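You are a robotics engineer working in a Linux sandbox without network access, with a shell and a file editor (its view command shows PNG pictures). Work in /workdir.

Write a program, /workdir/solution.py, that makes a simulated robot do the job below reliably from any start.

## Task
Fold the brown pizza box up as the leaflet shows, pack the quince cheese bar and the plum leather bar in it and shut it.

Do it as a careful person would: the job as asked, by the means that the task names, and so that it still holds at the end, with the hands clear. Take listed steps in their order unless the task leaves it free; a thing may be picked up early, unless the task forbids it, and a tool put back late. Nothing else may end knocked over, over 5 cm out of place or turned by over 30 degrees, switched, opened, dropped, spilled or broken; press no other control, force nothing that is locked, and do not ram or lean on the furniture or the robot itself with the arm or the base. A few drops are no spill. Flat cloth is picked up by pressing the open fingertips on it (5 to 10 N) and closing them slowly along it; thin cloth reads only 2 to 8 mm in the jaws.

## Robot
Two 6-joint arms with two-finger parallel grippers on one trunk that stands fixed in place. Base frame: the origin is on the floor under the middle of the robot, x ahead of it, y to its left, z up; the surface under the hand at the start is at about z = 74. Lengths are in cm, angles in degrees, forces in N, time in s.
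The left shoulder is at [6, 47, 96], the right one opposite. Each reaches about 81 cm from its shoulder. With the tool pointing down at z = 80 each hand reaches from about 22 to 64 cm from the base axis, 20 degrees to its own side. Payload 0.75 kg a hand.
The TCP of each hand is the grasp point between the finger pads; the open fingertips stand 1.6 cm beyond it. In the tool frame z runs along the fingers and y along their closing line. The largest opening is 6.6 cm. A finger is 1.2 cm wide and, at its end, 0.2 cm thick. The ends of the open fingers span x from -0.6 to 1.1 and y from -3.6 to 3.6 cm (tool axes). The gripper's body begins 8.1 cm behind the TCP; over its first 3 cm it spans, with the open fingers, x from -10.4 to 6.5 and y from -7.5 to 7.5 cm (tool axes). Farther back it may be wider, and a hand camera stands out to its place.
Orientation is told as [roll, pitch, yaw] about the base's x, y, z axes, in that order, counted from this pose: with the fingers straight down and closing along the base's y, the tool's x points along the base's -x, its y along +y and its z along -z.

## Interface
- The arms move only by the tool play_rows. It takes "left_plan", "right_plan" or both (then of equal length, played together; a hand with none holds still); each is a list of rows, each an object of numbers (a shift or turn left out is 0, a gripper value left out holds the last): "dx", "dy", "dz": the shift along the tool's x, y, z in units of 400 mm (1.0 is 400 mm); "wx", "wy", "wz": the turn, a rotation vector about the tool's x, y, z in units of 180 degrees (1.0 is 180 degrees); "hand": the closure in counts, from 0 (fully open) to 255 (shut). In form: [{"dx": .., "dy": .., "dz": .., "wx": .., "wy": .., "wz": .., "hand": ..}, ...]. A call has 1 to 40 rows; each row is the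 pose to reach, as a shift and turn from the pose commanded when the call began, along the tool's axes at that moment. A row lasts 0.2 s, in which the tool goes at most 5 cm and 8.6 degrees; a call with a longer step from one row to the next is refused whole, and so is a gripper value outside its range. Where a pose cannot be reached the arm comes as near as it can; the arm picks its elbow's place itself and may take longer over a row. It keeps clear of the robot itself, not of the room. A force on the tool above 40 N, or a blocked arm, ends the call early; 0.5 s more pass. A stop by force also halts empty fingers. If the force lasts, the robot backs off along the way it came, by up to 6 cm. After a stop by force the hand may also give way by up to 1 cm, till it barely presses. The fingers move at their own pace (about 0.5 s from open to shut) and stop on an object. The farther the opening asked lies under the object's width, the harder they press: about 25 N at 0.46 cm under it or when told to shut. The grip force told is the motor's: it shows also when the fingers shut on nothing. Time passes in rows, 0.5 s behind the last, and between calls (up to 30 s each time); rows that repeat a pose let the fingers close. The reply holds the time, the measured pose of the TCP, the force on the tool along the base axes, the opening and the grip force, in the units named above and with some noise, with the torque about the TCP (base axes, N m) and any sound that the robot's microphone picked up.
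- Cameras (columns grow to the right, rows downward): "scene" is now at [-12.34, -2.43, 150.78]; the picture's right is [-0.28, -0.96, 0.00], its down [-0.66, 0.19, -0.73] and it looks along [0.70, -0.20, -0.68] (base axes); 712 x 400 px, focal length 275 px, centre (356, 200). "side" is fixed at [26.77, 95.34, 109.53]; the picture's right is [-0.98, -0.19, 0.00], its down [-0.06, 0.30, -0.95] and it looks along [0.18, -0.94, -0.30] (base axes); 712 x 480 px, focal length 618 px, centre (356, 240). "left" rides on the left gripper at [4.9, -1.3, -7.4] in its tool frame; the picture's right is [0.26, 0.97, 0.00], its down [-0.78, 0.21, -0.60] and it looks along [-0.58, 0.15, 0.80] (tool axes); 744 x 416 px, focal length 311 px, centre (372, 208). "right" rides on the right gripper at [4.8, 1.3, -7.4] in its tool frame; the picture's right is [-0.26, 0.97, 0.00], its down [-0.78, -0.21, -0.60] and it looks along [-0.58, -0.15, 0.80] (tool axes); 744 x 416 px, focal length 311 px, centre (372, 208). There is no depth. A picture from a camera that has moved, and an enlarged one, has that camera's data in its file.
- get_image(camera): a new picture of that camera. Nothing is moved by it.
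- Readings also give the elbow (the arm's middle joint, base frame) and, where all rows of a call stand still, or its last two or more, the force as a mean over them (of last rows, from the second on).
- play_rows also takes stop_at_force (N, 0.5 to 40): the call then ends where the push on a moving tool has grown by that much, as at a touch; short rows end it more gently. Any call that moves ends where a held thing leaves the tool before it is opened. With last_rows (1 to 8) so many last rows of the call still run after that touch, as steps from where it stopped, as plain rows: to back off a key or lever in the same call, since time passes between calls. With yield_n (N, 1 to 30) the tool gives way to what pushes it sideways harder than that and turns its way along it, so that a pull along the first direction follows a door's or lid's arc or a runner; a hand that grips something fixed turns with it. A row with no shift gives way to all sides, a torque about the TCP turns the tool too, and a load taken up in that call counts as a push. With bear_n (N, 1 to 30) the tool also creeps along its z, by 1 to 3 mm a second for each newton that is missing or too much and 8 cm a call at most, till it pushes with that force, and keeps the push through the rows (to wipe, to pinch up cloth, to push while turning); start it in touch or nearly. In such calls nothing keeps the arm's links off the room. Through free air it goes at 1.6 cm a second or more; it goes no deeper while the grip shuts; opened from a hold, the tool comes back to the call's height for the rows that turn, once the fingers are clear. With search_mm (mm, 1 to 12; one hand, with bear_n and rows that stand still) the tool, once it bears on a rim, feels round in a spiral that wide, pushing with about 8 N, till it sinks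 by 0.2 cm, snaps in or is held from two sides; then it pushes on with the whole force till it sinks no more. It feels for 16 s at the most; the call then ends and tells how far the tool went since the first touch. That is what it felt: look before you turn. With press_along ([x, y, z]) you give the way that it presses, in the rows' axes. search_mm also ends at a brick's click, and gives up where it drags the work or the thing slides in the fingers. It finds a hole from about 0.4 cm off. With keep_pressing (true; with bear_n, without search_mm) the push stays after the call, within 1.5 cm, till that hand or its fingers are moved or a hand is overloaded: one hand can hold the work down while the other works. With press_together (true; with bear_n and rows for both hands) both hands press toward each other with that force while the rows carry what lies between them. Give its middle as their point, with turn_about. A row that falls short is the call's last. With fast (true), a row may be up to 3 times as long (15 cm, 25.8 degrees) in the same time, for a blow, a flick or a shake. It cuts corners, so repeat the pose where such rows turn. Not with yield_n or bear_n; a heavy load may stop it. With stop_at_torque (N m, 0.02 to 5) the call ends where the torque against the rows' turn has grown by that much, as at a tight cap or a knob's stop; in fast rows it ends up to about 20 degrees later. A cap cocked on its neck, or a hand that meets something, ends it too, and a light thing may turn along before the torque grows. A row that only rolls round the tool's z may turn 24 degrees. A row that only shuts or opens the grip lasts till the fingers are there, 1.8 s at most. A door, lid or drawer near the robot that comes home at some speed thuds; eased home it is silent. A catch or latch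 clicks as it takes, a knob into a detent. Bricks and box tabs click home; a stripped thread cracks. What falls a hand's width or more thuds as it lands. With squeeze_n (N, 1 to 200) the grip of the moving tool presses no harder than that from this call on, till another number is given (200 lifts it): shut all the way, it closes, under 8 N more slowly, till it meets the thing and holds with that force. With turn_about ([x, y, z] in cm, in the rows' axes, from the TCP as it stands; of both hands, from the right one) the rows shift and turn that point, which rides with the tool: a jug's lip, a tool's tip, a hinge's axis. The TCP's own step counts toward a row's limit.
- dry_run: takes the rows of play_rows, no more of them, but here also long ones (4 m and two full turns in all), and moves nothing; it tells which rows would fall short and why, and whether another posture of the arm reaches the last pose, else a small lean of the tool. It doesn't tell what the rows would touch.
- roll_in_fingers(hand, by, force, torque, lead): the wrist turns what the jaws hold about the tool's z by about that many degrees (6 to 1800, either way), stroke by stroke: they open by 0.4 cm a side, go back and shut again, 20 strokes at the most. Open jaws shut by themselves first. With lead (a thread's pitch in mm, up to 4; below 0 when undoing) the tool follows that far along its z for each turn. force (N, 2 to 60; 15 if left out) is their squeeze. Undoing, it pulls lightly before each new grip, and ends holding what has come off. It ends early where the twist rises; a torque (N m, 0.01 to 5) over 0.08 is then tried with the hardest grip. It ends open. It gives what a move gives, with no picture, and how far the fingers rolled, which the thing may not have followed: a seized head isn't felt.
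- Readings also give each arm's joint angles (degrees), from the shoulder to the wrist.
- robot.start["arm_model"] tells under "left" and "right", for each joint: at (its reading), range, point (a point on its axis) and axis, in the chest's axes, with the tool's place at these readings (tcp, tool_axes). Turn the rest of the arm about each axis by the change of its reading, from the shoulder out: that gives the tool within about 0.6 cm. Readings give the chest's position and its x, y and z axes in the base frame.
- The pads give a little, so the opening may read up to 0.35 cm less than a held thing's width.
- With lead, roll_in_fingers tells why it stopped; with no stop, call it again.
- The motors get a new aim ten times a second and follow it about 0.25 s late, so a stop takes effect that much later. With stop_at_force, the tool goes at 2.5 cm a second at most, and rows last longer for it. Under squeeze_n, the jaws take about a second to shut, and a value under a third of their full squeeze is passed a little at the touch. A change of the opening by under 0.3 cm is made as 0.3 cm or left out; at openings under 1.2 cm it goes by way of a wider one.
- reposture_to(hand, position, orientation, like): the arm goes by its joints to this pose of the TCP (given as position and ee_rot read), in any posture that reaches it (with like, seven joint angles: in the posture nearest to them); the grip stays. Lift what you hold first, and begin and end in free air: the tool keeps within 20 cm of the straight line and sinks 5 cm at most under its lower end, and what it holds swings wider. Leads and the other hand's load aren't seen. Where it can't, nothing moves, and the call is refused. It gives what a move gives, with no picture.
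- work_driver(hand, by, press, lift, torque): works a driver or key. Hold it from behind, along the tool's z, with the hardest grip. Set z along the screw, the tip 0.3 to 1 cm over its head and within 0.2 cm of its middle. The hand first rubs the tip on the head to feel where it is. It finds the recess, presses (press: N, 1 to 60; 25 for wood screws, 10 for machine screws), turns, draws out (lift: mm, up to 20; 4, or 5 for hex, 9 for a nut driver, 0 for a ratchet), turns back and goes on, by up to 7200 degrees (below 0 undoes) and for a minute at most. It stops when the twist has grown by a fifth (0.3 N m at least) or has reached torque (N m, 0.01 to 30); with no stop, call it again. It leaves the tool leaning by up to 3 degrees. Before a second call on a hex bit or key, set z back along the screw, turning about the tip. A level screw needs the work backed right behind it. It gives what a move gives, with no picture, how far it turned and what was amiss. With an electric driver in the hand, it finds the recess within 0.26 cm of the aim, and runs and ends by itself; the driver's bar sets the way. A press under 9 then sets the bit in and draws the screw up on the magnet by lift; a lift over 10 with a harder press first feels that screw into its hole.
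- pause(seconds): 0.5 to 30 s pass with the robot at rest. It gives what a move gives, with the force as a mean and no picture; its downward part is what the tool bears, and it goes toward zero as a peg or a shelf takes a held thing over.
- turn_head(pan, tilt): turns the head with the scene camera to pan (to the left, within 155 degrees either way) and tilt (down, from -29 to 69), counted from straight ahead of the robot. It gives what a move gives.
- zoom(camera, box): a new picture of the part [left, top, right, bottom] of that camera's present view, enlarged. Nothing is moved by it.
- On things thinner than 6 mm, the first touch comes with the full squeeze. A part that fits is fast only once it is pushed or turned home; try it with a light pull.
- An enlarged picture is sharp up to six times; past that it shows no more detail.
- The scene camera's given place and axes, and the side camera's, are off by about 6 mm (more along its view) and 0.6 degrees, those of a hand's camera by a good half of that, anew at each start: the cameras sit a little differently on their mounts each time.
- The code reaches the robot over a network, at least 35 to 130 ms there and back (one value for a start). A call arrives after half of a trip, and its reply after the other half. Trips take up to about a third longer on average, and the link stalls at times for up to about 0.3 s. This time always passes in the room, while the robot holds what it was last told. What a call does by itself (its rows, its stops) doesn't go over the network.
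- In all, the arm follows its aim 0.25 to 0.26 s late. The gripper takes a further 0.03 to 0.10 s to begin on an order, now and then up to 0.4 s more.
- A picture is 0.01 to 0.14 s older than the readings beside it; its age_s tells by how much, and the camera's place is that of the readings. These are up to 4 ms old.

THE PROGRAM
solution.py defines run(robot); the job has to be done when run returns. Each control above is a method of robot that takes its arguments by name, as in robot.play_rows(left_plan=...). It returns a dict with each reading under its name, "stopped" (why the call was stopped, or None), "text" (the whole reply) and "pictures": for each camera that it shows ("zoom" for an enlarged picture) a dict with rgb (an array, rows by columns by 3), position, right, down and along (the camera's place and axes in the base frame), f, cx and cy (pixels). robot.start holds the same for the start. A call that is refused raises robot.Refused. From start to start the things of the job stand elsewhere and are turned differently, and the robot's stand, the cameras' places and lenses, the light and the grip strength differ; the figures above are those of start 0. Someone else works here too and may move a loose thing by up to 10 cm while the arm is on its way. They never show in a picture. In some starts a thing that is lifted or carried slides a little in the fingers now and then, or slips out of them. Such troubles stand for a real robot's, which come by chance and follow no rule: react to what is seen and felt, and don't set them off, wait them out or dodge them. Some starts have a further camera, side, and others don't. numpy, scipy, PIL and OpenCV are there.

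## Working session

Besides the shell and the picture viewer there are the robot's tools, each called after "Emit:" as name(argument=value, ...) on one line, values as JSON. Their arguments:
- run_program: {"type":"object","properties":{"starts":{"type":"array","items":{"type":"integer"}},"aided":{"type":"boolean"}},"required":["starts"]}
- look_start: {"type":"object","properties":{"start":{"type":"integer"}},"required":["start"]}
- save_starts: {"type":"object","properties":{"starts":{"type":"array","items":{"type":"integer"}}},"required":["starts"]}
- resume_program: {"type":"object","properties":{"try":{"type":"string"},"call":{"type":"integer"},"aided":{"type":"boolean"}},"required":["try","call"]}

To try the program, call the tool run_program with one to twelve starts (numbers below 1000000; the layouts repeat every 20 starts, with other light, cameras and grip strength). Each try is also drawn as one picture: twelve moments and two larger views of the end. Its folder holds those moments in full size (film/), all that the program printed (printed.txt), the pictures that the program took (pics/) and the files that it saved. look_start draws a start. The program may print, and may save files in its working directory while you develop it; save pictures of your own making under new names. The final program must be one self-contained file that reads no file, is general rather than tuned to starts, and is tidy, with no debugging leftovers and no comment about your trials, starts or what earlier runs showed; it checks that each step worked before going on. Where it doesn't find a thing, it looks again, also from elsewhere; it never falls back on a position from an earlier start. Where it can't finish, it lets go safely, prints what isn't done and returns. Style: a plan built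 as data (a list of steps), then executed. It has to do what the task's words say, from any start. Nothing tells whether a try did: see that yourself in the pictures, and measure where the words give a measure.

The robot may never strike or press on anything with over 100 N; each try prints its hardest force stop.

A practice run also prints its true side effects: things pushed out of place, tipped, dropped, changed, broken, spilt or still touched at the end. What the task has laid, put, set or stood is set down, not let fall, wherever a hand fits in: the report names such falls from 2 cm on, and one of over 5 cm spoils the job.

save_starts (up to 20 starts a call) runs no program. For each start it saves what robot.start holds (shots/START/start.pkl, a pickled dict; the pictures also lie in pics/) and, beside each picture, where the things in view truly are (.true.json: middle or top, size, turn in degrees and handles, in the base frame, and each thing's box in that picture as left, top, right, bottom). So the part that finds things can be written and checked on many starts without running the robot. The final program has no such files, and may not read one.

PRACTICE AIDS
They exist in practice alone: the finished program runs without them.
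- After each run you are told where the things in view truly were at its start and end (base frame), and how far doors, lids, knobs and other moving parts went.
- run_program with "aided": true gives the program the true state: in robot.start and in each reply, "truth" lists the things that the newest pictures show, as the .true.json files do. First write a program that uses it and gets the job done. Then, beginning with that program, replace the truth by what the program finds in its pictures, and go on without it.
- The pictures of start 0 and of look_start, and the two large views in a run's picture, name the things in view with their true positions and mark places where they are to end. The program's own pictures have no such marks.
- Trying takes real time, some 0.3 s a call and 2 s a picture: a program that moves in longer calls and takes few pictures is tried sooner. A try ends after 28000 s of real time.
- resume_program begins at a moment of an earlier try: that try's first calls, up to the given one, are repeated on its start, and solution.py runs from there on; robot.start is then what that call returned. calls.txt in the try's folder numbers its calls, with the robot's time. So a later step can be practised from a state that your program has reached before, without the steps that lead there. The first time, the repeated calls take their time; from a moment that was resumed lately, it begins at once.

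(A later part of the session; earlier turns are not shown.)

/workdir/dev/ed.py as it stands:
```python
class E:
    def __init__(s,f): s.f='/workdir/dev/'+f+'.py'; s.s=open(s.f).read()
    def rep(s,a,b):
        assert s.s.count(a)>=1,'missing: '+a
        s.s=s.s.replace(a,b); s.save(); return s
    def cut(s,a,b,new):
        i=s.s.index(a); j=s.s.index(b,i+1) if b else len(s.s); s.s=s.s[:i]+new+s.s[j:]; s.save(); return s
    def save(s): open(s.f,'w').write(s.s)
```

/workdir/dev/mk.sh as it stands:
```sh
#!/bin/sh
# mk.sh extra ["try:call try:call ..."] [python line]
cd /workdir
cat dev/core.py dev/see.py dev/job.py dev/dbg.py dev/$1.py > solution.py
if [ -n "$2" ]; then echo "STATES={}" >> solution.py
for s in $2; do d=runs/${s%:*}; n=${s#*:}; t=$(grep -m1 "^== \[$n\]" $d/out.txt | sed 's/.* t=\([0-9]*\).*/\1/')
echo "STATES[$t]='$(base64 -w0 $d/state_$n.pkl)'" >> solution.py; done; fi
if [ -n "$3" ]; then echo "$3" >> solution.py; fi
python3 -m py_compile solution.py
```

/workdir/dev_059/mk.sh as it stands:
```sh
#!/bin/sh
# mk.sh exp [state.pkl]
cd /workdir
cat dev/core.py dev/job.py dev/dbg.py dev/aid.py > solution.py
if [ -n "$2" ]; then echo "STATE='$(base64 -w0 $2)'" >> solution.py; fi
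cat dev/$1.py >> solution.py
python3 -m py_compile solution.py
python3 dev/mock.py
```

```bash
cd /workdir; cat dev/core.py
```

```text
import re
from collections import Counter, namedtuple
from contextlib import suppress
from itertools import product

import cv2
import numpy as np
from scipy.optimize import least_squares
from scipy.spatial.transform import Rotation

# ---------------------------------------------------------------- geometry
X, Y, Z = np.eye(3)
TABLE = 74.0
CARD = 0.3
DOWN = np.diag([-1.0, 1.0, -1.0])
TIP = np.array([0.4, 0.0, 1.6])
HALF_OPEN = 3.27


class Failed(Exception):
    """A step that could not be done."""


def vec(*a):
    return np.array(a, float)


def unit(a):
    return a / np.linalg.norm(a)


def turn(rotvec):
    return Rotation.from_rotvec(np.radians(rotvec)).as_matrix()


def rot(axis, degrees):
    return turn(np.asarray(axis, float) * degrees)


def rotvec(matrix):
    return np.degrees(Rotation.from_matrix(matrix).as_rotvec())


def wrap(degrees):
    return (degrees + 180.0) % 360.0 - 180.0


def sind(degrees):
    return np.sin(np.radians(degrees))


def cosd(degrees):
    return np.cos(np.radians(degrees))


def lean(azimuth, tilt, roll=0.0):
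    """Tool axes with the fingers tilted toward an azimuth; at roll 0 they close across the tilt."""
    return rot(Z, azimuth) @ rot(Y, -tilt) @ rot(Z, roll) @ DOWN


# ---------------------------------------------------------------- one arm
UPPER, FORE, HAND = np.hypot(30, 6), 30.0, 20.0
ELBOW_SET = np.degrees(np.arctan2(6, 30))
LOW = vec(-175, -104, 2, -175, -105, -175)
HIGH = vec(175, 70, 178, 175, 126, 175)
FLANGE = np.array([[0, 0, 1.0], [0, 1, 0], [-1, 0, 0]])
DROOP = vec(0, 0.155, 0.10, 0.4, 0.4, 0)
RUB_LOAD = vec(0, 0.095, 0.095, 0, 0, 0)
RUB_IDLE = vec(0.12, 0, 0, 0.15, 0.15, 0.15)
STIFFNESS = vec(0.75, 4.6, 4.0, 0.18, 0.65, 0.18)
FREE = np.zeros(6)


class Arm:
    """Kinematics of one arm, with what was measured of its joint errors and friction."""

    def __init__(self, name):
        self.name = name
        self.side = 1.0 if name == "right" else -1.0
        self.shoulder = vec(6, -47 * self.side, 96)
        self.offset, self.flex = np.zeros(6), np.zeros(6)
        self.way, self.trim = np.zeros(6), np.zeros(6)
        self.aim, self.push, self.drive, self.sent = None, FREE, None, None
        self.mount, self.camera, self.lost = None, None, False

    def links(self, q):
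        axes = rot(Z, self.side * q[0])
        elbow = self.shoulder + axes @ rot(Y, q[1] + ELBOW_SET) @ Z * UPPER
        axes = axes @ rot(Y, q[1] + q[2] - 90)
        wrist = elbow + axes @ X * FORE
        axes = axes @ rot(X, self.side * q[3]) @ rot(Y, q[4]) @ rot(X, self.side * q[5])
        return elbow, wrist, wrist + axes @ X * HAND, axes @ FLANGE

    def forward(self, q):
        return self.links(q)[2:]

    def inverse(self, tcp, axes, near=None):
        d = tcp - axes[:, 2] * HAND - self.shoulder
        far = np.linalg.norm(d)
        if far > UPPER + FORE - 0.05:
            return None
        azimuth = np.degrees(np.arctan2(d[1], d[0]))
        rise = np.degrees(np.arcsin(d[2] / far))
        a = np.degrees(np.arccos((UPPER ** 2 + far ** 2 - FORE ** 2) / (2 * UPPER * far)))
        c = np.degrees(np.arccos((FORE ** 2 + far ** 2 - UPPER ** 2) / (2 * FORE * far)))
        lift, pitch = 90 - rise - a - ELBOW_SET, c - rise
        wrist = (rot(Z, azimuth) @ rot(Y, pitch)).T @ axes @ FLANGE.T
        r, b, t = Rotation.from_matrix(wrist).as_euler("XYX", degrees=True)
        s = self.side
        both = [vec(s * azimuth, lift, pitch + 90 - lift, s * r, b, s * t),
                vec(s * azimuth, lift, pitch + 90 - lift, wrap(s * r + 180), -b, wrap(s * t + 180))]
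        return both[0] if near is None else min(both, key=lambda q: np.abs(q - near).sum())

    def load(self, q):
        """Gravity torque on each joint, in N m."""
        elbow, wrist, _, axes = self.links(q)
        out = vec(cosd(self.side * q[0]), sind(self.side * q[0]), 0)
        hand = wrist + axes[:, 2] * 7 - axes[:, 0] * 0.7
        masses = [(self.shoulder * 0.3 + elbow * 0.7, 0.8), ((elbow + wrist) / 2, 0.75), (hand, 0.95)]
        twist = np.cross(hand - wrist, -Z) * 0.95
        along = unit(wrist - elbow)
        return 0.0981 * vec(0, sum(m * (c - self.shoulder) @ out for c, m in masses),
                            sum(m * (c - elbow) @ out for c, m in masses[1:]), self.side * twist @ along,
                            twist @ rot(along, self.side * q[3]) @ np.cross(Z, out), 0)

    def true_joints(self, motors):
        return motors + self.offset + self.flex * self.load(motors)

    def motors_for(self, joints):
        return joints - self.offset - self.flex * self.load(joints - self.offset)

    def tip_of(self, motors):
        tcp, axes = self.forward(self.true_joints(motors))
        return tcp + axes @ TIP, axes

    def motors_at(self, tip, axes, near=None):
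        q = self.inverse(tip - axes @ TIP, axes, near)
        if q is None or margin(self.motors_for(q)) < 1:
            raise Failed(f"the {self.name} hand does not reach {np.round(tip, 1)}")
        return self.motors_for(q)

    def view(self, motors):
        return mounted(self.camera, *self.forward(self.true_joints(motors)))

    def give(self, q, push):
        """How far the soft joints must be sent beyond their place for the tip to bear a force and a torque."""
        if not push.any():
            return FREE
        tip, axes = self.tip_of(q)
        moved = [self.tip_of(q + e) for e in np.eye(6) * 0.1]
        work = [push[:3] @ (t - tip) / 100 + push[3:] @ np.radians(rotvec(a @ axes.T)) for t, a in moved]
        return np.array(work) / np.radians(0.1) / STIFFNESS

    def order(self, motors, push):
        """The pose to command so that the motors, against weight and friction, come to these angles."""
        drive = motors + self.give(motors, push)
        self.way = np.where(np.abs(drive - self.drive) > 0.02, np.sign(drive - self.drive), self.way)
        self.aim, self.push, self.drive = motors, push, drive
        load = self.load(motors)
        return self.forward(drive + self.trim - DROOP * load + self.way * (RUB_LOAD * np.abs(load) + RUB_IDLE))

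    def restart(self, sent, motors):
        self.sent, self.aim, self.drive, self.push, self.trim = sent, motors, motors, FREE, np.zeros(6)


def margin(q):
    return -99.0 if q is None else min((q - LOW).min(), (HIGH - q).min())


# ---------------------------------------------------------------- both arms
def plan_rows(start, poses):
    """Poses (tcp, axes, closure) as the rows that the robot takes."""
    tcp0, axes0 = start
    rows = []
    for tcp, axes, closure in poses:
        row = dict(zip(("dx", "dy", "dz", "wx", "wy", "wz"), np.r_[axes0.T @ (tcp - tcp0) / 40, rotvec(axes0.T @ axes) / 180].tolist()))
        rows.append(row if closure is None else dict(row, hand=float(closure)))
    return rows


def in_steps(starts, orders):
    """The same poses for each hand, with more between them wherever a step is too long for a row."""
    out, last = {name: [] for name in orders}, dict(starts)
    for poses in zip(*orders.values()):
        steps = {name: (tcp - last[name][0], rotvec(last[name][1].T @ axes), grip) for name, (tcp, axes, grip) in zip(orders, poses)}
        n = int(max(max(np.linalg.norm(shift) / 4.8, np.linalg.norm(swing) / 8.3) for shift, swing, _ in steps.values())) + 1
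        for name, (shift, swing, grip) in steps.items():
            out[name] += [(last[name][0] + shift * t, last[name][1] @ turn(swing * t), grip) for t in np.arange(1, n + 1) / n]
            last[name] = out[name][-1]
    return out


class Hands:
    """Moves the fingertips through true poses: a way is a list of (tip, axes, closure), with a push if they bear on something."""

    def __init__(self, robot):
        self.robot, self.reply, self.clicks = robot, robot.start, 0
        self.arms = {name: Arm(name) for name in ("left", "right")}
        for name, arm in self.arms.items():
            self.resume(name)
            view, (tcp, axes) = robot.start["pictures"][name], self.read(name)
            arm.mount = arm.camera = placed(view, axes.T @ (view["position"] - tcp), axes.T @ axes_of(view))

    def call(self, control, **arguments):
        reply = getattr(self.robot, control)(**arguments)
        if "left_position" in reply:
            self.reply = reply
        self.clicks += reply["text"].count("click")
        return reply

    def read(self, name):
        axes = Rotation.from_euler("xyz", self.reply[name + "_ee_rot"], degrees=True).as_matrix() @ DOWN
        return vec(*self.reply[name + "_position"]), axes

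    def opening(self, name):
        return self.reply[name + "_opening"]

    def force(self, name):
        return np.linalg.norm(self.reply[name + "_ft_force"])

    def motors(self, name):
        told = np.delete(self.reply[name + "_joint angles"], 2)
        q = self.arms[name].inverse(*self.read(name), told)
        return told if q is None or np.abs(q - told).max() > 3 else q

    def tip(self, name):
        return self.arms[name].tip_of(self.motors(name))

    def goal(self, name):
        return self.arms[name].tip_of(self.arms[name].aim)

    def resume(self, name):
        self.arms[name].restart(self.read(name), self.motors(name))
        self.arms[name].lost = True

    def command(self, name, tcp, axes, like):
        """Commands a pose outright, whatever a stop has made of the last command."""
        angles = Rotation.from_matrix(axes @ DOWN.T).as_euler("xyz", degrees=True)
        reply = self.call("reposture_to", hand=name, position=tcp.tolist(), orientation=angles.tolist(),
                          like=np.insert(like, 2, 0).tolist())
        if reply["stopped"]:
            for other in self.arms:
                self.resume(other)
            raise Failed(reply["stopped"])
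        self.arms[name].sent, self.arms[name].lost = (tcp, axes), False

    def bear_again(self, name):
        """A stop of one hand takes the command from the other, too: this puts it back, with its push."""
        arm = self.arms[name]
        push = arm.push
        self.command(name, *arm.order(arm.aim, FREE), self.motors(name))
        if push.any():
            self.move(name, self.goal(name) + (None, push))

    def reposture(self, name, tip, axes):
        arm = self.arms[name]
        q = arm.motors_at(tip, axes)
        self.command(name, *arm.forward(q), q)
        arm.restart(arm.sent, self.motors(name))

    def straight(self, name, way, pace=3.5, spin=6.0):
        """Motor angles, row by row, for straight moves of the tip."""
        arm, (tip0, axes0), rows = self.arms[name], self.goal(name), []
        q, push0 = arm.aim, arm.push
        for tip, axes, closure, *push in way:
            axes, push = axes0 if axes is None else axes, push[0] if push else FREE
            swing = rotvec(axes0.T @ axes)
            n = int(np.ceil(max(1, np.linalg.norm(tip - tip0) / pace, np.linalg.norm(swing) / spin,
                                np.linalg.norm((push - push0)[:3]) / 4) - 1e-6))
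            for t in np.arange(1, n + 1) / n:
                q = arm.motors_at(tip0 + (tip - tip0) * t, axes0 @ turn(swing * t), q)
                rows.append((q, closure, push0 + (push - push0) * t))
            tip0, axes0, push0 = tip, axes, push
        return rows

    def curved(self, name, tip, axes, closure):
        """Motor angles, row by row, for a move by the joints through free air that sinks no lower than its ends."""
        arm, rows = self.arms[name], []
        q0, q1, floor = arm.aim, arm.motors_at(tip, axes), min(tip[2], self.goal(name)[0][2])
        arm.trim = np.zeros(6)
        poses = [arm.forward(q0 + (q1 - q0) * t) for t in np.linspace(0, 1, 9)]
        n = int(np.ceil(8 * max(max(np.linalg.norm(b[0] - a[0]) / 3.4, np.linalg.norm(rotvec(a[1].T @ b[1])) / 6.5)
                                for a, b in zip(poses, poses[1:])) + 1e-6))
        for t in np.arange(1, n + 1) / n:
            q = q0 + (q1 - q0) * t
            tcp, turned = arm.forward(q)
            raised = arm.inverse(tcp + Z * max(0.0, floor - arm.tip_of(q)[0][2]), turned, q)
            rows.append((raised if margin(raised) > 1 else q, closure, FREE))
        return rows

    def play(self, rows, jolts=0, **options):
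        """Plays rows of motor angles for one hand or both; goes on where card slips from the jaws, and after so many stops by force."""
        n = max(len(r) for r in rows.values())
        orders = {name: [self.arms[name].order(q, push) + (closure,) for q, closure, push in r + r[-1:] * (n - len(r))]
                  for name, r in rows.items()}
        while orders[next(iter(rows))]:
            orders = in_steps({name: self.arms[name].sent for name in rows}, orders)
            plans = {name + "_plan": plan_rows(self.arms[name].sent, orders[name][:40]) for name in rows}
            reply = self.call("play_rows", **plans, **options)
            slipped = re.search(r"row (\d+).*(left the tool" + "|passed its limit" * (jolts > 0) + ")", reply["stopped"] or "")
            jolts -= "passed its limit" in (reply["stopped"] or "")
            if reply["stopped"]:
                for name in self.arms.keys() - rows.keys():
                    self.bear_again(name)
            if not slipped and (reply["stopped"] or "short by" in reply["text"]):
                for name in rows:
                    self.resume(name)
                raise Failed(reply["stopped"] or "a hand fell short of its place")
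            for name in rows:
                done = int(slipped[1]) if slipped else 40
                self.arms[name].sent = orders[name][:done][-1][:2]
                if slipped:
                    self.command(name, *self.arms[name].sent, self.motors(name))
                orders[name] = orders[name][done:]

    def move(self, name, *way, pace=3.5, spin=6.0, **options):
        self.play({name: self.straight(name, way, pace, spin)}, **options)

    def swing(self, **goals):
        self.play({name: self.curved(name, *goal) for name, goal in goals.items()})

    def settle(self, *names, within=0.08, rounds=4):
        """Nudges the joints of free hands till the readings agree with the aim."""
        for _ in range(rounds):
            rows = {}
            for name in names:
                arm = self.arms[name]
                if np.linalg.norm(self.tip(name)[0] - self.goal(name)[0]) > within:
                    miss = arm.aim - self.motors(name)
                    large = np.abs(miss) > vec(0.04, 0.04, 0.05, 0.15, 0.1, 0.4)
                    arm.trim = arm.trim + np.clip(miss, -1.5, 1.5) * large
                    arm.way = np.where(large, np.sign(miss), arm.way)
                    rows[name] = [(arm.aim, None, arm.push)]
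            if not rows:
                return
            self.play(rows)

    def picture(self, camera):
        view = self.call("get_image", camera=camera)["pictures"][camera]
        return dict(self.arms[camera].view(self.motors(camera)), rgb=view["rgb"]) if camera in self.arms else view


# ---------------------------------------------------------------- cameras
def project(view, points):
    d = np.asarray(points, float) - view["position"]
    depth = np.maximum(d @ view["along"], 1e-3)
    return np.stack([view["cx"] + view["f"] * (d @ view["right"]) / depth,
                     view["cy"] + view["f"] * (d @ view["down"]) / depth], -1)


def axes_of(view):
    return np.stack([view["right"], view["down"], view["along"]], 1)


def placed(view, position, axes):
    return dict(view, position=position, right=axes[:, 0], down=axes[:, 1], along=axes[:, 2])


def mounted(mount, tcp, axes):
    return placed(mount, tcp + axes @ mount["position"], axes @ axes_of(mount))


def shifted(view, x):
    return placed(view, view["position"] + x[:3], turn(x[3:6]) @ axes_of(view))


def sample(image, pixels):
    pixels = np.clip(pixels - 0.5, -1e4, 1e4).astype(np.float32)
    return cv2.remap(image, pixels[..., 0], pixels[..., 1], cv2.INTER_LINEAR)


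def in_view(view, points, border=4):
    q = project(view, points)
    high, wide = view["rgb"].shape[:2]
    return ((points - view["position"]) @ view["along"] > 2) & (q > border).all(-1) & (q < (wide - border, high - border)).all(-1)


def across(view, points, tangents, outward):
    """Where edge points show in a picture, and the outward normals of the edges there."""
    q = project(view, points)
    t = project(view, points + 0.05 * tangents) - q
    n = np.stack([t[:, 1], -t[:, 0]], 1) / (np.linalg.norm(t, axis=1)[:, None] + 1e-9)
    return q, n * np.sign(((project(view, points + 0.05 * outward) - q) * n).sum(1))[:, None]


def warmth(rgb):
    """Red less blue: positive on the card, negative on the table."""
    soft = cv2.GaussianBlur(rgb.astype(np.float32), (0, 0), 0.7)
    return soft[..., 0] - soft[..., 2]


def brightness(rgb):
    return cv2.GaussianBlur(rgb.astype(np.float32).mean(2), (0, 0), 0.7)


def robust_step(residual, x, prior, scale):
    """A few Gauss-Newton steps with outliers weighted down; gives the solution and its information."""
    for _ in range(3):
        r = residual(x)
        jac = np.stack([(residual(x + e * 1e-3) - r) / 1e-3 for e in np.eye(len(x))], 1)
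        w = 0.25 / (scale ** 2 + r ** 2)
        info = jac.T @ (jac * w[:, None]) + np.diag(prior ** -2.0)
        x = x - np.linalg.solve(info, jac.T @ (w * r) + x / prior ** 2)
    return x, info


# ---------------------------------------------------------------- the box
# Its frame: u across it, away from the robot; v from the front wall toward the lid.
SIDES, ENDS = {1: "far ", -1: "near "}, {-1: "front ear", 1: "back ear"}


def mirrored(half):
    return half + [(-u, v) for u, v in half[::-1]]


def panels():
    """Each panel's parent, a point and the direction of its crease, and its outline when it lies flat."""
    table = {"base": (None, (0, 0), X, mirrored([(8.15, -8.65), (8.15, 8.65)])),
             "front wall": ("base", (0, -8.65), -X, mirrored([(8.15, -14.47), (8.15, -8.65)])),
             "wall top": ("front wall", (0, -14.47), -X, mirrored([(7.85, -15.14), (7.85, -14.47)])),
             "inner wall": ("wall top", (0, -15.14), -X, mirrored([(7.55, -20.7), (7.85, -15.14)])),
             "back wall": ("base", (0, 8.65), X, mirrored([(8.15, 8.65), (8.15, 14.48)])),
             "lid": ("back wall", (0, 14.48), X, mirrored([(7.7, 14.48), (7.7, 30.65)])),
             "lid flap": ("lid", (0, 30.65), X, mirrored([(7.2, 30.65), (6.0, 35.6)]))}
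    for s, side in SIDES.items():
        def flipped(corners, end=1):
            return [(s * u, end * v) for u, v in corners[::s * end]]

        table[side + "side"] = ("base", (s * 8.15, 0), -s * Y, flipped([(8.15, -8.32), (13.93, -8.32), (13.93, 8.32), (8.15, 8.32)]))
        for end, ear in ENDS.items():
            table[side + ear] = (side + "side", (0, end * 8.32), end * X,
                                 flipped([(8.45, 8.32), (13.73, 8.32), (13.73, 12.25), (12.75, 14.26), (8.45, 14.26)], end))
        table[side + "lid wing"] = ("lid", (s * 7.7, 0), -s * Y, flipped(
            [(7.7, 15.1), (8.6, 15.3), (9.7, 15.95), (10.6, 16.95), (11.45, 18.2), (12.6, 20.4), (12.6, 28.1), (7.7, 29.9)]))
        table[side + "tab"] = ("inner wall", (0, 0), X, flipped([(2.9, -21.02), (6.0, -21.02), (6.15, -20.7), (2.75, -20.7)]))
    return {name: (parent, vec(*at, CARD / 2), axis, np.array(corners, float)) for name, (parent, at, axis, corners) in table.items()}


PANELS = panels()


def rims():
    """Points along every panel's edges, on both faces: panel, place, direction and outward normal."""
    rows = []
    for k, (_, _, _, corners) in enumerate(PANELS.values()):
        for a, b in zip(corners, np.roll(corners, -1, 0)):
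            length = np.linalg.norm(b - a)
            t = (b - a) / length
            for s in np.linspace(0.3, length - 0.3, int(length * 2)) if length > 1 else ():
                rows += [(k, *(a + t * s), z, *t, 0, t[1], -t[0], 0) for z in (0.02, CARD - 0.02)]
    rows = np.array(rows)
    return rows[:, 0].astype(int), rows[:, 1:4], rows[:, 4:7], rows[:, 7:]


RIM_PANEL, RIM_POINT, RIM_ALONG, RIM_OUT = rims()


def frame(pose):
    """Origin and axes of the box for a pose (x, y, yaw)."""
    return vec(pose[0], pose[1], TABLE), rot(Z, pose[2])


def placements(pose, angles):
    """For each panel, the shift and turn that take it from the flat blank to where it is."""
    out = {None: frame(pose)}
    for name, (parent, at, axis, _) in PANELS.items():
        origin, axes = out[parent]
        turned = axes @ rot(axis, angles[name]) if angles.get(name) else axes
        out[name] = origin + (axes - turned) @ at, turned
    return np.array([out[name][0] for name in PANELS]), np.array([out[name][1] for name in PANELS])


def rim_points(placement, chosen):
    origins, axes = (part[RIM_PANEL[chosen]] for part in placement)
    return origins + np.einsum("nij,nj->ni", axes, RIM_POINT[chosen])


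def depth_of_card(view, placement, pixels):
    """How far along its view the camera meets the box at these pixels; infinite where it doesn't."""
    rays = np.c_[(pixels - (view["cx"], view["cy"])) / view["f"], np.ones(len(pixels))] @ axes_of(view).T
    depth = np.full(len(pixels), np.inf)
    for origin, axes, (_, _, _, corners) in zip(*placement, PANELS.values()):
        edges = np.roll(corners, -1, 0) - corners
        normals = np.r_[np.c_[edges[:, 1], -edges[:, 0], 0 * edges[:, 0]], [Z, -Z]]
        room = np.r_[(normals[:-2, :2] * corners).sum(1), CARD, 0] - normals @ axes.T @ (view["position"] - origin)
        rate = rays @ axes @ normals.T + 1e-12
        enter, leave = np.where(rate < 0, room / rate, 0).max(1), np.where(rate > 0, room / rate, np.inf).min(1)
        depth = np.where(enter < leave, np.minimum(depth, enter), depth)
    return depth


def silhouette(view, placement):
    """The rim points that border on what lies behind the box, with their pixels and outward normals."""
    points = rim_points(placement, slice(None))
    chosen = np.flatnonzero(in_view(view, points))
    points = points[chosen]
    q = project(view, points)
    t = project(view, points + 0.05 * np.einsum("nij,nj->ni", placement[1][RIM_PANEL[chosen]], RIM_ALONG[chosen])) - q
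    n = np.c_[t[:, 1], -t[:, 0]] / (np.linalg.norm(t, axis=1)[:, None] + 1e-9)
    step = n * (view["f"] / ((points - view["position"]) @ view["along"]))[:, None]
    bare = [np.isinf(depth_of_card(view, placement, q + step * far)) for far in (0.05, 0.5, -0.05, -0.5)]
    sign = (bare[0] & bare[1]) * 1.0 - (bare[2] & bare[3])
    return chosen[sign != 0], q[sign != 0], (n * sign[:, None])[sign != 0]


def fit_outline(view, pose, angles, camera_prior, pose_prior, reaches, loose=()):
    """Fits the camera's error, the box's pose and the angles of loose panels to the card's outline in a picture."""
    warm, x = warmth(view["rgb"]), np.zeros(9 + len(loose))
    prior = np.r_[camera_prior, pose_prior, [8.0] * len(loose)]

    def box(y):
        return placements(pose + y[6:9], dict(angles, **{name: angles.get(name, 0) + a for name, a in zip(loose, y[9:])}))

    for reach in reaches:
        chosen, q, n = silhouette(shifted(view, x), box(x))
        if len(chosen) < 10:
            return x, np.diag(prior ** -2.0), 0
        s = np.arange(-reach - 5, reach + 6)
        line = sample(warm, q[:, None] + n[:, None] * s[None, :, None])
        k = np.arange(5, len(s) - 6)
        edge = (line[:, k] > 0) & (line[:, k + 1] <= 0) & (line[:, k - 5] > 12) & (line[:, k + 5] < -10)
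        d = np.where(edge, s[k] + line[:, k] / np.maximum(line[:, k] - line[:, k + 1], 1e-3), 1e3)
        d = d[np.arange(len(d)), np.abs(d).argmin(1)]
        found = d < 900
        chosen, n, target = chosen[found], n[found], (q + n * d[:, None])[found]

        def residual(y):
            return ((project(shifted(view, y), rim_points(box(y), chosen)) - target) * n).sum(1)

        x, info = robust_step(residual, x, prior, max(reach / 5, 0.6))
    return x, info, int((np.abs(residual(x)) < 1.5).sum())


def search_blank(view):
    """The pose at which the blank's shape best covers what is card-coloured on the table."""
    xs, ys = np.arange(-15.0, 100.0, 0.5), np.arange(-60.0, 85.0, 0.5)
    grid = np.stack(np.meshgrid(xs, ys, [TABLE], indexing="ij"), -1)[:, :, 0]
    card = np.clip(sample(warmth(view["rgb"]), project(view, grid)) / 25, -1, 1)
    best = (-1.0, None)
    for yaw in range(-180, 180, 3):
        inside = np.zeros((161, 161), np.uint8)
        for *_, corners in PANELS.values():
            cv2.fillPoly(inside, [np.round((corners @ rot(Z, yaw)[:2, :2].T)[:, ::-1] * 2 + 80).astype(np.int32)], 1)
        rim = cv2.dilate(inside, np.ones((9, 9), np.uint8)) - inside
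        score = cv2.matchTemplate(card, (inside / inside.sum() - rim / rim.sum()).astype(np.float32), cv2.TM_CCORR) / 2
        i, j = np.unravel_index(score.argmax(), score.shape)
        if score[i, j] > best[0]:
            best = score[i, j], vec(xs[i + 80], ys[j + 80], yaw)
    return best[1], best[0]


# ---------------------------------------------------------------- calibration
def finger_edges():
    """Points on the outline of the open fingers as their own camera sees it, in the tool frame."""
    points, tangents, outward = [], [], []
    for s in (1, -1):
        for d in np.linspace(0.3, 2.7, 12):
            points += [(0.892 + 0.207 * d, s * (HALF_OPEN + 0.17 + 0.418 * d), 1.6 - d),
                       (-0.095 - 0.338 * d, s * (HALF_OPEN + 0.088 * d), 1.6 - d)]
            tangents += [(0.207, s * 0.418, -1), (-0.338, s * 0.088, -1)]
            outward += [(1, 0, 0), (0, -s, 0)]
        for x in np.linspace(0.1, 0.7, 8):
            points.append((x, s * HALF_OPEN, 1.6))
            tangents.append((1, 0, 0))
            outward.append((0, -s, 0))
    return np.array(points), np.array(tangents, float), np.array(outward, float)


def fit_mount(mount, pictures):
    """Fits how a hand's camera sits on its mount to the dark outline of the fingers."""
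    light = np.percentile([brightness(p["rgb"]) for p in pictures], 70, axis=0).astype(np.float32)
    logs, (points, tangents, outward) = np.log(light + 15), finger_edges()
    q0, n0 = across(mount, points, tangents, outward)
    steps = np.arange(-1.3, 1.31, 0.1)
    shifts = np.stack(np.meshgrid(steps, steps, steps[::3]), -1).reshape(-1, 3) @ axes_of(mount).T
    q = project(mount, points[None] - shifts[:, None])
    contrast = np.clip(sample(logs, q + 3 * n0) - sample(logs, q - 3 * n0), -0.5, 0.5).mean(1)
    x = np.r_[shifts[contrast.argmax()], 0, 0, 0]
    for reach in (7, 5, 3, 3):
        q, n = across(shifted(mount, x), points, tangents, outward)
        s = np.arange(-reach, reach + 0.1, 0.25)[None, :, None]
        rise = sample(light, q[:, None] + n[:, None] * (s + 0.75)) - sample(light, q[:, None] + n[:, None] * (s - 0.75))
        target, clear = q + n * s[0, rise.argmax(1)], rise.max(1) > 8
        x, info = robust_step(lambda y: ((project(shifted(mount, y), points) - target) * n).sum(1) * clear,
                              x, vec(0.4, 0.4, 0.4, 0.35, 0.35, 0.35), 0.5)
    return x, info


def fit_arms(arms, sights, mounts, pose):
    """Fits joint errors, camera mounts and the blank's pose to where the hands' cameras saw themselves."""
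    spread = np.r_[[1.5, 1.5, 1.5, 3, 3, 3], [1e-3, 0.3, 0.3, 1, 1, 1e-3], [0.4] * 6]
    origin0, axes0 = frame(pose)

    def unpack(y):
        for i, arm in enumerate(arms.values()):
            x = y[18 * i:18 * i + 18] * spread
            arm.offset, arm.flex, arm.camera = x[:6], x[6:12], shifted(arm.mount, mounts[arm.name][0] + x[12:])
        return pose + y[36:] * vec(1.2, 1.2, 0.8)

    def misses(y):
        origin, axes = frame(unpack(y))
        out = []
        for name, motors, seen, _ in sights:
            view, back = arms[name].view(motors), axes0 @ axes.T
            out.append(np.r_[origin0 + back @ (view["position"] - origin) - seen["position"], rotvec(back @ axes_of(view) @ axes_of(seen).T)])
        return out

    def residual(y):
        terms = [s[3] @ m for s, m in zip(sights, misses(y))]
        for i, name in enumerate(arms):
            terms += [y[18 * i:18 * i + 12], np.linalg.cholesky(mounts[name][1]).T @ (y[18 * i + 12:18 * i + 18] * 0.4)]
        return np.concatenate(terms + [y[36:]])

    y = least_squares(residual, np.zeros(39), loss="soft_l1", max_nfev=15).x
    return unpack(y), np.array(misses(y))
```

```bash
cd /workdir; python3 - <<'E'
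import sys; sys.path.insert(0,'/workdir/dev')
from ed import E
E('job').rep("for lid in (78, 80, 82, 84, 86, 88, 90, 90, 90)])","for lid in (*range(78, 95, 2), 94, 94)])").rep("for lid in (87, 84, 80, 64, 64, 64)]","for lid in (90, 87, 84, 80, 64, 64, 64)]")
E
sh dev/mk.sh plain "092_start78:628 092_start77:601 092_start70:613"; tail -c 300 solution.py | cut -c1-100 | tail -2 | cut -c1-60; cat dev/dbg.py | head -95 | cut -c1-160
```

```text
6w53A9kl68pxQH4+97ZPWbYz/zD/fE4K/xlyH0l8kzZwy7b+acu9XTgxNb/U


import pickle, base64, sys
np.set_printoptions(precision=2, suppress=True, linewidth=200)
F0=lambda a:','.join(f'{x:.0f}' for x in a)
F1=lambda a:','.join(f'{x:.1f}' for x in a)
F2=lambda a:','.join(f'{x:.2f}' for x in a)
import builtins
def print(*a,**k):
    if MOCK: return builtins.print(*a,**k)
    with open('out.txt','a') as f: builtins.print(*a,file=f,**k)
    if str(a[0]).startswith(('Could','Not done','ALL','The box','STOP')): builtins.print(f'[{NCALL[0]}]',' '.join(map(str,a))[:130])
TRUTH={}; NCALL=[0]; MOCK=False; LOG=[]; FRESH=set()
def _nm(n): return n.replace('brown pizza box ','').replace('left ','near ').replace('right ','far ')
def _truth(r):
    if 'truth' in r: TRUTH.update({_nm(t['name']):t for t in r['truth']}); FRESH.clear(); FRESH.update(_nm(t['name']) for t in r['truth'])
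_call=Hands.call
def call(s,control,**k):
    r=_call(s,control,**k); NCALL[0]+=1; _truth(r)
    extra=[l for l in r['text'].split('\n') if l.strip() and not l.startswith(('stop','time_s','left_','right_','chest','head','left joints','right joints'))]
    if control in('play_rows','pause','reposture_to') and (extra or r['stopped']): print(f'  [{NCALL[0]}] TEXT',str(r['stopped'])[:50 if 'left the' in str(r['st
    if control=='play_rows' and r['stopped'] and 'left the' not in r['stopped']: show(s,'at stop',*[n for n in PARK if n+'_plan' in k])
    return r
Hands.call=call
AB=lambda n:''.join(w[0] for w in n.split()).upper().replace('FS','FaS')
def angles():
    b=TRUTH.get('brown pizza box')
    return '| '+' '.join(f"{AB(n)}={t['now']:.0f}" for n,t in sorted(TRUTH.items()) if abs(t.get('now',0))>2.5)+(f" @{F1(b['centre'][:2])} {b['yaw']:.0f} t{b['t
def show(h,tag,*names):
    s=f'  [{NCALL[0]}] {tag}'
    for n in names: s+=f" {n[0]}:e {F1(h.tip(n)[0]-h.goal(n)[0])} F {F0(h.reply[n+'_ft_force'])} o{h.reply[n+'_opening']}"
    print(s,angles())
def true_pose():
    M={'brown pizza box':(0,0),'back wall':(0,11.57),'front wall':(0,-11.57),'inner wall':(0,-18.02),'near back ear':(-11.05,11.26),'near front ear':(-11.05,-11
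    T=TRUTH; n=[k for k in M if k in FRESH and T[k]['centre'][2]<74.25]; b=T['brown pizza box']
    if len(n)<3:
        if 'lid' in FRESH and T['lid']['centre'][2]<80: d=np.subtract(T['lid']['centre'],b['centre']); return vec(*b['centre'][:2],np.degrees(np.arctan2(-d[0],d
        return vec(*b['centre'][:2],b['yaw'])
    a=np.array([complex(*M[k]) for k in n]); b=np.array([complex(*T[k]['centre'][:2]) for k in n])
    r=((b-b.mean())*(a-a.mean()).conj()).sum(); r/=abs(r); c=b.mean()-r*a.mean()
    return vec(c.real,c.imag,np.degrees(np.angle(r)))
def to_mine(job,p):
    a,b=job.gauge
    return vec(*(b[:2]+rot(Z,b[2]-a[2])[:2,:2]@(vec(*p[:2])-a[:2])),p[2]+b[2]-a[2])
def strip(o):
    if isinstance(o,dict) and not isinstance(o,Counter): return {k:(np.zeros(v.shape[:2]+(0,)) if k=='rgb' else strip(v)) for k,v in o.items()}
    if isinstance(o,(list,tuple)): return type(o)(strip(v) for v in o)
    return o
def log(kind,job,**more):
    LOG.append(strip(dict(kind=kind,n=NCALL[0],pose=job.pose,angles=dict(job.angles),unsure=set(job.unsure),truth=(to_mine(job,true_pose()),{p:TRUTH[p]['now'] f
    if not MOCK: pickle.dump(LOG,open('log.pkl','wb'))
def mark(job,step):
    print(f'== [{NCALL[0]}] {step.what} t={job.hands.reply["time_s"]:.0f}',angles())
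    st=dict(arms={n:strip(vars(a)) for n,a in job.hands.arms.items()},job=strip({k:v for k,v in vars(job).items() if k!='hands'}),n=NCALL[0],step=K[0])
    for k in('table','room'):
        if st['job'][k] is not None: st['job'][k]=st['job'][k].astype(np.float16 if k=='room' else bool)
    import zlib
    if not MOCK: open(f'state_{NCALL[0]}.pkl','wb').write(zlib.compress(pickle.dumps(st)))
    if step.what.startswith(STOP): print('STOP'); raise SystemExit
def note(job,name):
    if NOTES and not MOCK: log('hand',job,view=job.hands.picture(name),name=name)
def note_look(job,view): log('look',job,view=view)
def note_seen(job,ang,misfit):
    s=' '.join(f"{AB(p)}={ang[p]:.0f}"+(f"({TRUTH[p]['now']:.0f})" if p in TRUTH and abs(TRUTH[p].get('now',0)-ang[p])>2.5 else '') for p in PANELS if p in job.
    print(f'  [{NCALL[0]}] look',F1(job.pose),'err',F1(job.pose-to_mine(job,true_pose())) if TRUTH else '',f'mis {misfit:.3f}',s)
def note_confirm(job,view,here,stayed,there,moved):
    log('confirm',job,view=view)
    if apart(here,job.pose)>.4 or apart(there,job.pose)>.6 or stayed<60: print(f'  [{NCALL[0]}] confirm',F1(here-job.pose),stayed,F1(there-job.pose),moved)
def note_sight(job,name,x,count,spread): print('   ',name[0],count,F1(x[:6]),F2(np.sqrt(np.diag(spread))))
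def note_fit(job,sights,mounts,misses):
    if TRUTH: job.gauge=(true_pose(),job.pose)
    print('  cal',len(sights),'pose',job.pose,true_pose() if TRUTH else '','rms',np.sqrt((misses**2).mean(0)),*[F1(a.offset) for a in job.hands.arms.values()]);
def note_bar(job,name,place,score):
    t=TRUTH.get(name); print('  bar',name[0],F1(place),f'{score:.2f}','true',F1(to_mine(job,(*t['centre'][:2],(t['yaw'])%180-90))) if t and hasattr(job,'gauge')
K=[-1]
_co=carry_out
def carry_out(job,step): K[0]+=1; return _co(job,step)
STOP=('-',); NOTES=False
_run=run
def run(robot):
    global Job,PLAN
    _truth(robot.start)
    try:
        if 'STATES' not in globals(): return _run(robot)
        STATE=STATES[min(STATES,key=lambda t:abs(t-robot.start['time_s']))]
        import zlib
        st=pickle.loads(zlib.decompress(base64.b64decode(STATE))); robot.start.setdefault('pictures',{}).update({n:st['arms'][n]['mount'] for n in PARK}); job=J
        if job.room is not None: job.room=job.room.astype(np.float32)
        for n,a in job.hands.arms.items(): vars(a).update(st['arms'][n])
        if "last_seen" not in st["job"]: job.last_seen=dict(job.angles)
        K[0]=st['step']-1
        for step in PLAN[st['step']:]:
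            if not carry_out(job,step): print('Not done',step.what); return
        print('ALL DONE',angles())
    except SystemExit: pass
```

Emit:
resume_program(try="092_start78", call=628, aided=true)

```text
start 78: the program ran to its end; ended at 1243 s after 24 calls; force stops 0; side effects: none; picture: runs/093_start78/film.png
truly, at the start (base frame, cm): brown pizza box middle [33.3, 12.9, 74.1], turned 30.0 degrees; quince cheese bar middle [22.6, -12.4, 74.8], turned 47.0 degrees; brown pizza box inside top [33.2, 13.1, 74.3], turned 30.0 degrees; plum leather bar middle [38.1, -17.1, 74.8], turned -174.0 degrees; brown pizza box right side middle [42.9, 18.4, 74.1], turned to -0.0 degrees (shut 90.0, open 0.0); brown pizza box right back ear middle [37.3, 28.2, 74.1], turned to 0.0 degrees (shut 90.0, open 0.0); brown pizza box back wall middle [27.6, 23.0, 74.1], turned to -0.0 degrees (shut 90.0, open 0.0); brown pizza box right front ear middle [48.4, 8.6, 74.1], turned to -0.0 degrees (shut 90.0, open 0.0); brown pizza box left front ear middle [29.2, -2.3, 74.1], turned to -0.0 degrees (shut 90.0, open 0.0); brown pizza box front wall middle [39.0, 2.8, 74.1], turned to -0.0 degrees (shut 90.0, open 0.0); brown pizza box inner wall middle [42.2, -2.8, 74.1], turned to -0.0 degrees (shut 90.0, open 0.0); brown pizza box wall top middle [40.6, 0.0, 74.1], turned to -0.0 degrees (shut 90.0, open 0.0); brown pizza box left side middle [23.7, 7.4, 74.1], turned to -0.0 degrees (shut 90.0, open 0.0); pizza box leaflet middle [62.8, 24.6, 87.3], turned -79.0 degrees; brown pizza box left back ear middle [18.1, 17.2, 74.1], turned to 0.0 degrees (shut 90.0, open 0.0); brown pizza box right lid wing middle [30.6, 37.8, 74.1], turned to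 0.0 degrees (shut 90.0, open 0.0)
truly, at the end (base frame, cm): brown pizza box middle [35.4, -13.2, 74.1], turned 4.0 degrees; quince cheese bar middle [38.4, -12.4, 75.1], turned 4.0 degrees; brown pizza box inside top [35.4, -13.1, 74.3], turned 4.0 degrees; plum leather bar middle [32.7, -13.2, 75.1], turned 4.0 degrees; brown pizza box wall top middle [36.0, -21.6, 80.0], turned to 83.4 degrees (shut 90.0, open 0.0); brown pizza box left front ear middle [30.8, -21.9, 77.1], turned to 89.6 degrees (shut 90.0, open 0.0); brown pizza box front wall middle [36.0, -21.9, 77.1], turned to 89.6 degrees (shut 90.0, open 0.0); brown pizza box inner wall middle [36.0, -21.2, 77.2], turned to 95.8 degrees (shut 90.0, open 0.0); brown pizza box lid flap middle [35.9, -20.7, 77.5], turned to 87.8 degrees (shut 90.0, open 0.0); brown pizza box right front ear middle [41.2, -21.2, 77.1], turned to 89.6 degrees (shut 90.0, open 0.0); brown pizza box lid middle [35.4, -12.5, 79.9], turned to 92.0 degrees (shut 90.0, open 0.0); brown pizza box left lid wing middle [27.8, -13.4, 77.7], turned to 92.4 degrees (shut 90.0, open 0.0); brown pizza box left side middle [27.3, -13.8, 77.1], turned to 89.6 degrees (shut 90.0, open 0.0); brown pizza box right lid wing middle [43.0, -12.4, 77.7], turned to 92.5 degrees (shut 90.0, open 0.0); brown pizza box right side middle [43.6, -12.7, 77.1], turned to 89.6 degrees (shut 90.0, open 0.0); pizza box leaflet middle [62.8, 24.6, 87.3], turned -79.0 degrees
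truly, parts that move: brown pizza box right side turns from 90 (shut) to 0 (open) degrees: -0 at the start, -0 to 150.9 on the way, 89.6 at the end; brown pizza box right back ear turns from 90 (shut) to 0 (open) degrees: 0 at the start, -33.3 to 172 on the way, 91.2 at the end; brown pizza box back wall turns from 90 (shut) to 0 (open) degrees: -0 at the start, -3.3 to 90.5 on the way, 88 at the end; brown pizza box right front ear turns from 90 (shut) to 0 (open) degrees: -0 at the start, -33 to 172 on the way, 89.6 at the end; brown pizza box left front ear turns from 90 (shut) to 0 (open) degrees: -0 at the start, -30.5 to 172 on the way, 89.6 at the end; brown pizza box front wall turns from 90 (shut) to 0 (open) degrees: -0 at the start, -1.6 to 90.4 on the way, 89.6 at the end; brown pizza box inner wall turns from 90 (shut) to 0 (open) degrees: -0 at the start, -0.7 to 104.4 on the way, 95.8 at the end; brown pizza box wall top turns from 90 (shut) to 0 (open) degrees: -0 at the start, -0.6 to 96.8 on the way, 83.4 at the end
[652] ALL DONE | BW=88 FBE=91 FFE=90 FLW=92 FaS=90 FW=90 IW=96 L=92 LF=88 NBE=92 NFE=90 NLW=92 NS=90 WT=83 @35.4,-13.2 4 t0
```

```bash
cd /workdir; cat dev/see.py
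```

```text
# ---------------------------------------------------------------- the table and the bars
BAR_LONG, BAR_WIDE, BAR_HIGH = 9.5, 4.6, 1.7
QUINCE, PLUM = "quince cheese bar", "plum leather bar"
# The mix of red, green and blue in which each bar stands out, and the level that parts it from all else.
BAR_HUES = {QUINCE: (vec(0, 1, -1), 0.15), PLUM: (vec(0.5, -1, 0.5), 0.06)}
MAP_FROM, MAP_CELL, MAP_SIZE = vec(15, -60), 0.5, (130, 260)


def chroma(rgb):
    soft = cv2.GaussianBlur(rgb.astype(np.float32), (0, 0), 0.7)
    return soft / (soft.sum(2, keepdims=True) + 20)


def ground(corner, cell, size, high=0.0):
    """A grid of points on a level."""
    steps = [corner[k] + cell * np.arange(size[k]) for k in (0, 1)]
    return np.stack(np.meshgrid(*steps, [TABLE + high], indexing="ij"), -1)[:, :, 0]


def oblong(place, long, wide):
    return place[:2] + np.array([(1, 1), (-1, 1), (-1, -1), (1, -1)]) * (long / 2, wide / 2) @ rot(Z, place[2])[:2, :2].T


def drawn(outlines, corner=MAP_FROM, cell=MAP_CELL, size=MAP_SIZE):
    """The cells of a grid that lie in any of these outlines."""
    cells = np.zeros(size, np.uint8)
    for outline in outlines:
        cv2.fillPoly(cells, [np.round((outline[:, :2] - corner)[:, ::-1] / cell * 16).astype(np.int32)], 1, shift=4)
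    return cells > 0


def distance_to(cells):
    return cv2.distanceTransform((~cells).astype(np.uint8), cv2.DIST_L2, 5) * MAP_CELL


def on_map(values, points):
    i, j = np.clip(np.round((points[:, :2] - MAP_FROM) / MAP_CELL).astype(int), 0, np.subtract(MAP_SIZE, 1)).T
    return values[i, j]


def panel_outlines(pose, angles):
    return [origin + np.c_[corners, 0 * corners[:, 0]] @ axes.T
            for origin, axes, (*_, corners) in zip(*placements(pose, angles), PANELS.values())]


def map_table(view, known):
    """Which cells of the map are table, and how far each is from what stands on it; the known outlines count as table."""
    pixels, beside = project(view, ground(MAP_FROM, MAP_CELL, MAP_SIZE)), distance_to(drawn(known))
    blue, light = sample(chroma(view["rgb"]) @ (Z - X).astype(np.float32), pixels), sample(brightness(view["rgb"]), pixels)
    ring = (beside > 2) & (beside < 6)
    table = ((blue > np.median(blue[ring]) - 0.055) & (light > 0.55 * np.median(light[ring]))) | (beside < 2)
    table = cv2.morphologyEx(table.astype(np.uint8), cv2.MORPH_OPEN, np.ones((5, 5), np.uint8))
    table = cv2.morphologyEx(table, cv2.MORPH_CLOSE, np.ones((3, 3), np.uint8))
    hull = cv2.fillConvexPoly(np.zeros_like(table), cv2.convexHull(cv2.findNonZero(table)), 1)
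    standing = cv2.morphologyEx(hull - table, cv2.MORPH_OPEN, np.ones((13, 13), np.uint8)) > 0
    return table > 0, distance_to(standing) - distance_to(~standing)


def search_bar(view, name, middle, reach, cell):
    """The place (x, y, yaw) at which a bar's shape best covers its colour, and how well it does."""
    mix, level = BAR_HUES[name]
    half = int(7 / cell)
    size = 2 * (int(reach / cell) + half) + 1
    corner = middle[:2] - cell * (size // 2)
    grid = ground(corner, cell, (size, size), BAR_HIGH / 2)
    like = np.clip((sample(chroma(view["rgb"]), project(view, grid)) @ mix.astype(np.float32) - level) / 0.06 + 0.5, 0, 1) * in_view(view, grid)
    best = (-1.0, None)
    for yaw in range(-90, 90, 3):
        bar, label, around = (drawn([oblong(vec(0, 0, yaw), *sizes)], -cell * half, cell, (2 * half + 1,) * 2)
                              for sizes in ((BAR_LONG, BAR_WIDE), (4, BAR_WIDE + 3), (BAR_LONG + 3, BAR_WIDE + 3)))
        ends, rim = bar & ~label, around & ~bar
        shape = (ends + 0.3 * (bar & label) - rim) / ends.sum()
        score = cv2.matchTemplate(like.astype(np.float32), shape.astype(np.float32), cv2.TM_CCORR)
        score = cv2.GaussianBlur(score, (0, 0), 0.25 / cell)
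        i, j = np.unravel_index(score.argmax(), score.shape)
        if score[i, j] > best[0]:
            best = score[i, j], np.r_[grid[i + half, j + half, :2], yaw]
    return best[1], best[0]


# ---------------------------------------------------------------- the folds as a picture shows them
SLABS = [np.array([(u, v, z) for u, v in corners for z in (0, CARD)]) for *_, corners in PANELS.values()]
RANGES = {"side": (0, 100), "ear": (-45, 110), "wing": (0, 110), "flap": (0, 130), "wall": (0, 110), "top": (0, 110), "lid": (0, 100)}
CHAINS = (("front wall", "wall top", "inner wall"), ("back wall", "lid"))


def fluted_edges():
    """Which rim points lie on cut edges across the flutes; those show as dark dashed lines."""
    beyond = (RIM_POINT + 0.12 * RIM_OUT)[:, :2].astype(np.float32)
    joined = [any(cv2.pointPolygonTest(corners.astype(np.float32), point.tolist(), False) > 0 for *_, corners in PANELS.values()) for point in beyond]
    return np.flatnonzero((np.abs(RIM_ALONG[:, 1]) > 0.6) & (RIM_POINT[:, 2] < CARD / 2) & ~np.array(joined))


FLUTED = fluted_edges()


class Evidence:
    """Tells how well a pose and a set of angles explain a picture: by what is card-coloured and by the dark cut edges."""

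    def __init__(self, view):
        self.view, colours = view, chroma(view["rgb"])
        warm = colours[..., 0] - colours[..., 2]
        card, table = np.percentile(warm[warm > 0.02], 60), np.percentile(warm[warm < 0.02], 20)
        light = np.log(brightness(view["rgb"]) + 10)
        lit = np.clip((light - np.median(light[warm > card]) + 0.65) / 0.2, 0, 1)
        self.card = (np.clip(2 * warm / card - 0.4, 0, 1) - np.clip(2 * warm / table - 0.4, 0, 1) * lit).astype(np.float32)
        self.card[colours @ BAR_HUES[PLUM][0] > BAR_HUES[PLUM][1]] = 0
        lines = cv2.morphologyEx(light, cv2.MORPH_BLACKHAT, np.ones((5, 5), np.uint8))
        self.lines = cv2.GaussianBlur(np.clip(lines / 0.35, 0, 1), (0, 0), 0.7)

    def dim_foot(self, pose):
        """The foot of the near side is dark at any angle, so it does not count as a cut edge."""
        origin, axes = frame(pose)
        ends = project(self.view, origin + np.array([(-8.25, -15, 0.15), (-8.25, 15, 0.15)]) @ axes.T)
        foot = cv2.line(np.zeros(self.lines.shape, np.uint8), *ends.astype(int).tolist(), 1, 7) > 0
        self.lines[foot] = np.minimum(self.lines[foot], 0.3)

    def cover(self, placement):
        mask = np.zeros(self.card.shape, np.uint8)
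        for origin, axes, slab in zip(*placement, SLABS):
            corners = np.round((project(self.view, origin + slab @ axes.T) - 1) * 16).astype(np.int32)
            cv2.fillConvexPoly(mask, cv2.convexHull(corners), 1, shift=4)
        return cv2.erode(mask, np.ones((2, 2), np.uint8))

    def score(self, pose, angles):
        view, placement = self.view, placements(pose, angles)
        axes = placement[1][RIM_PANEL[FLUTED]]
        points = rim_points(placement, FLUTED) + axes[:, :, 2] * (CARD / 2 - 0.02)
        rays, pixels = points - view["position"], project(view, points)
        depth = rays @ view["along"]
        facing = -np.einsum("nij,nj,ni->n", axes, RIM_OUT[FLUTED], rays) / depth
        shown = np.flatnonzero((facing > 0.2) & in_view(view, points))
        shown = shown[depth_of_card(view, placement, pixels[shown]) > depth[shown] - 0.3]
        dark = sample(self.lines, pixels[None, shown])[0] if len(shown) else 0.0
        pixel = (frame(pose)[0] - view["position"]) @ view["along"] / view["f"]
        return pixel ** 2 * float(np.vdot(self.card, self.cover(placement))) + 0.6 * ((dark - 0.2) * np.minimum(facing[shown], 0.8)).sum()

    def locate(self, pose, angles, turns):
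        """The pose, turned by one of these angles and shifted anywhere nearby, that best covers the card."""
        card, best = cv2.copyMakeBorder(self.card[::4, ::4], *[30] * 4, cv2.BORDER_CONSTANT), (-np.inf, pose)
        middle = np.r_[pose[:2], TABLE]
        pixels_per_cm = (project(self.view, middle + np.array([X, Y])) - project(self.view, middle)).T
        for yaw in turns:
            turned = pose + (0, 0, yaw)
            score = cv2.matchTemplate(card, self.cover(placements(turned, angles))[::4, ::4].astype(np.float32), cv2.TM_CCORR)
            i, j = np.unravel_index(score.argmax(), score.shape)
            if score[i, j] > best[0]:
                best = score[i, j], turned + np.r_[np.linalg.solve(pixels_per_cm, 4 * vec(j - 30, i - 30)), 0]
        return best[1]

    def scan(self, pose, angles, choices, pull=0.004):
        """The best of the choices of angles for some panels; a slight pull keeps them where they were if the picture does not tell."""
        tries = [dict(zip(choices, values)) for values in product(*choices.values())]
        return {**angles, **max(tries, key=lambda t: self.score(pose, {**angles, **t}) - pull * sum(abs(t[p] - angles[p]) for p in t))}

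    def misfit(self, pose, angles):
        """The share of the box's shape in which the picture shows table."""
        return (self.card[self.cover(placements(pose, angles)) > 0] < -0.5).mean()


def fit_box(view, pose, angles, reaches, loose=()):
    """The pose and the loose panels' angles that fit the outline best, and how many of its points agree."""
    x, _, count = fit_outline(view, pose, angles, [1e-3] * 6, (2, 2, 4), reaches, loose)
    return pose + x[6:9], {**angles, **{part: angles[part] + a for part, a in zip(loose, x[9:])}}, count


def measure_from(evidence, pose, angles, unsure, turns):
    """The box's pose and angles, sought from a guess, and how many points of its outline agree; unsure panels are sought at any angle."""
    view = evidence.view
    parts = [part for part in PANELS if part in unsure]
    bent = [part for part in PANELS if part in unsure or abs(angles[part]) > 3]

    def span(part, step):
        return np.r_[angles[part], np.arange(*RANGES[part.split()[-1]], step)]

    pose = fit_box(view, evidence.locate(pose, angles, turns), angles, (16, 8, 4), bent)[0]
    evidence.dim_foot(pose)
    for chain in CHAINS:
        if unsure.issuperset(chain):
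            angles = evidence.scan(pose, angles, {part: span(part, 22.0) for part in chain})
    for _ in range(2):
        for part in parts:
            angles = evidence.scan(pose, angles, {part: span(part, 2.0)})
        pose = fit_box(view, pose, angles, (6, 3, 3), bent)[0]
    for part in bent:
        angles = evidence.scan(pose, angles, {part: angles[part] + np.arange(-8, 8.1, 1.0)}, 0.004 if part in unsure else 0.06)
    return fit_box(view, pose, angles, (3, 3), bent)


def measure_box(view, pose, guesses, unsure, turns):
    """The box's pose and angles in a picture, from the best of some guesses at its angles, and the misfit."""
    evidence = Evidence(view)
    found = [measure_from(evidence, pose, guess, unsure, turns) for guess in guesses]
    pose, angles, count = max(found, key=lambda result: evidence.score(*result[:2]))
    return pose, angles, evidence.misfit(pose, angles) if count > 40 else 1.0


def apart(a, b):
    """How far two poses differ, in cm at the box's rim."""
    return np.linalg.norm((a - b)[:2]) + abs(wrap(a[2] - b[2])) / 5
```

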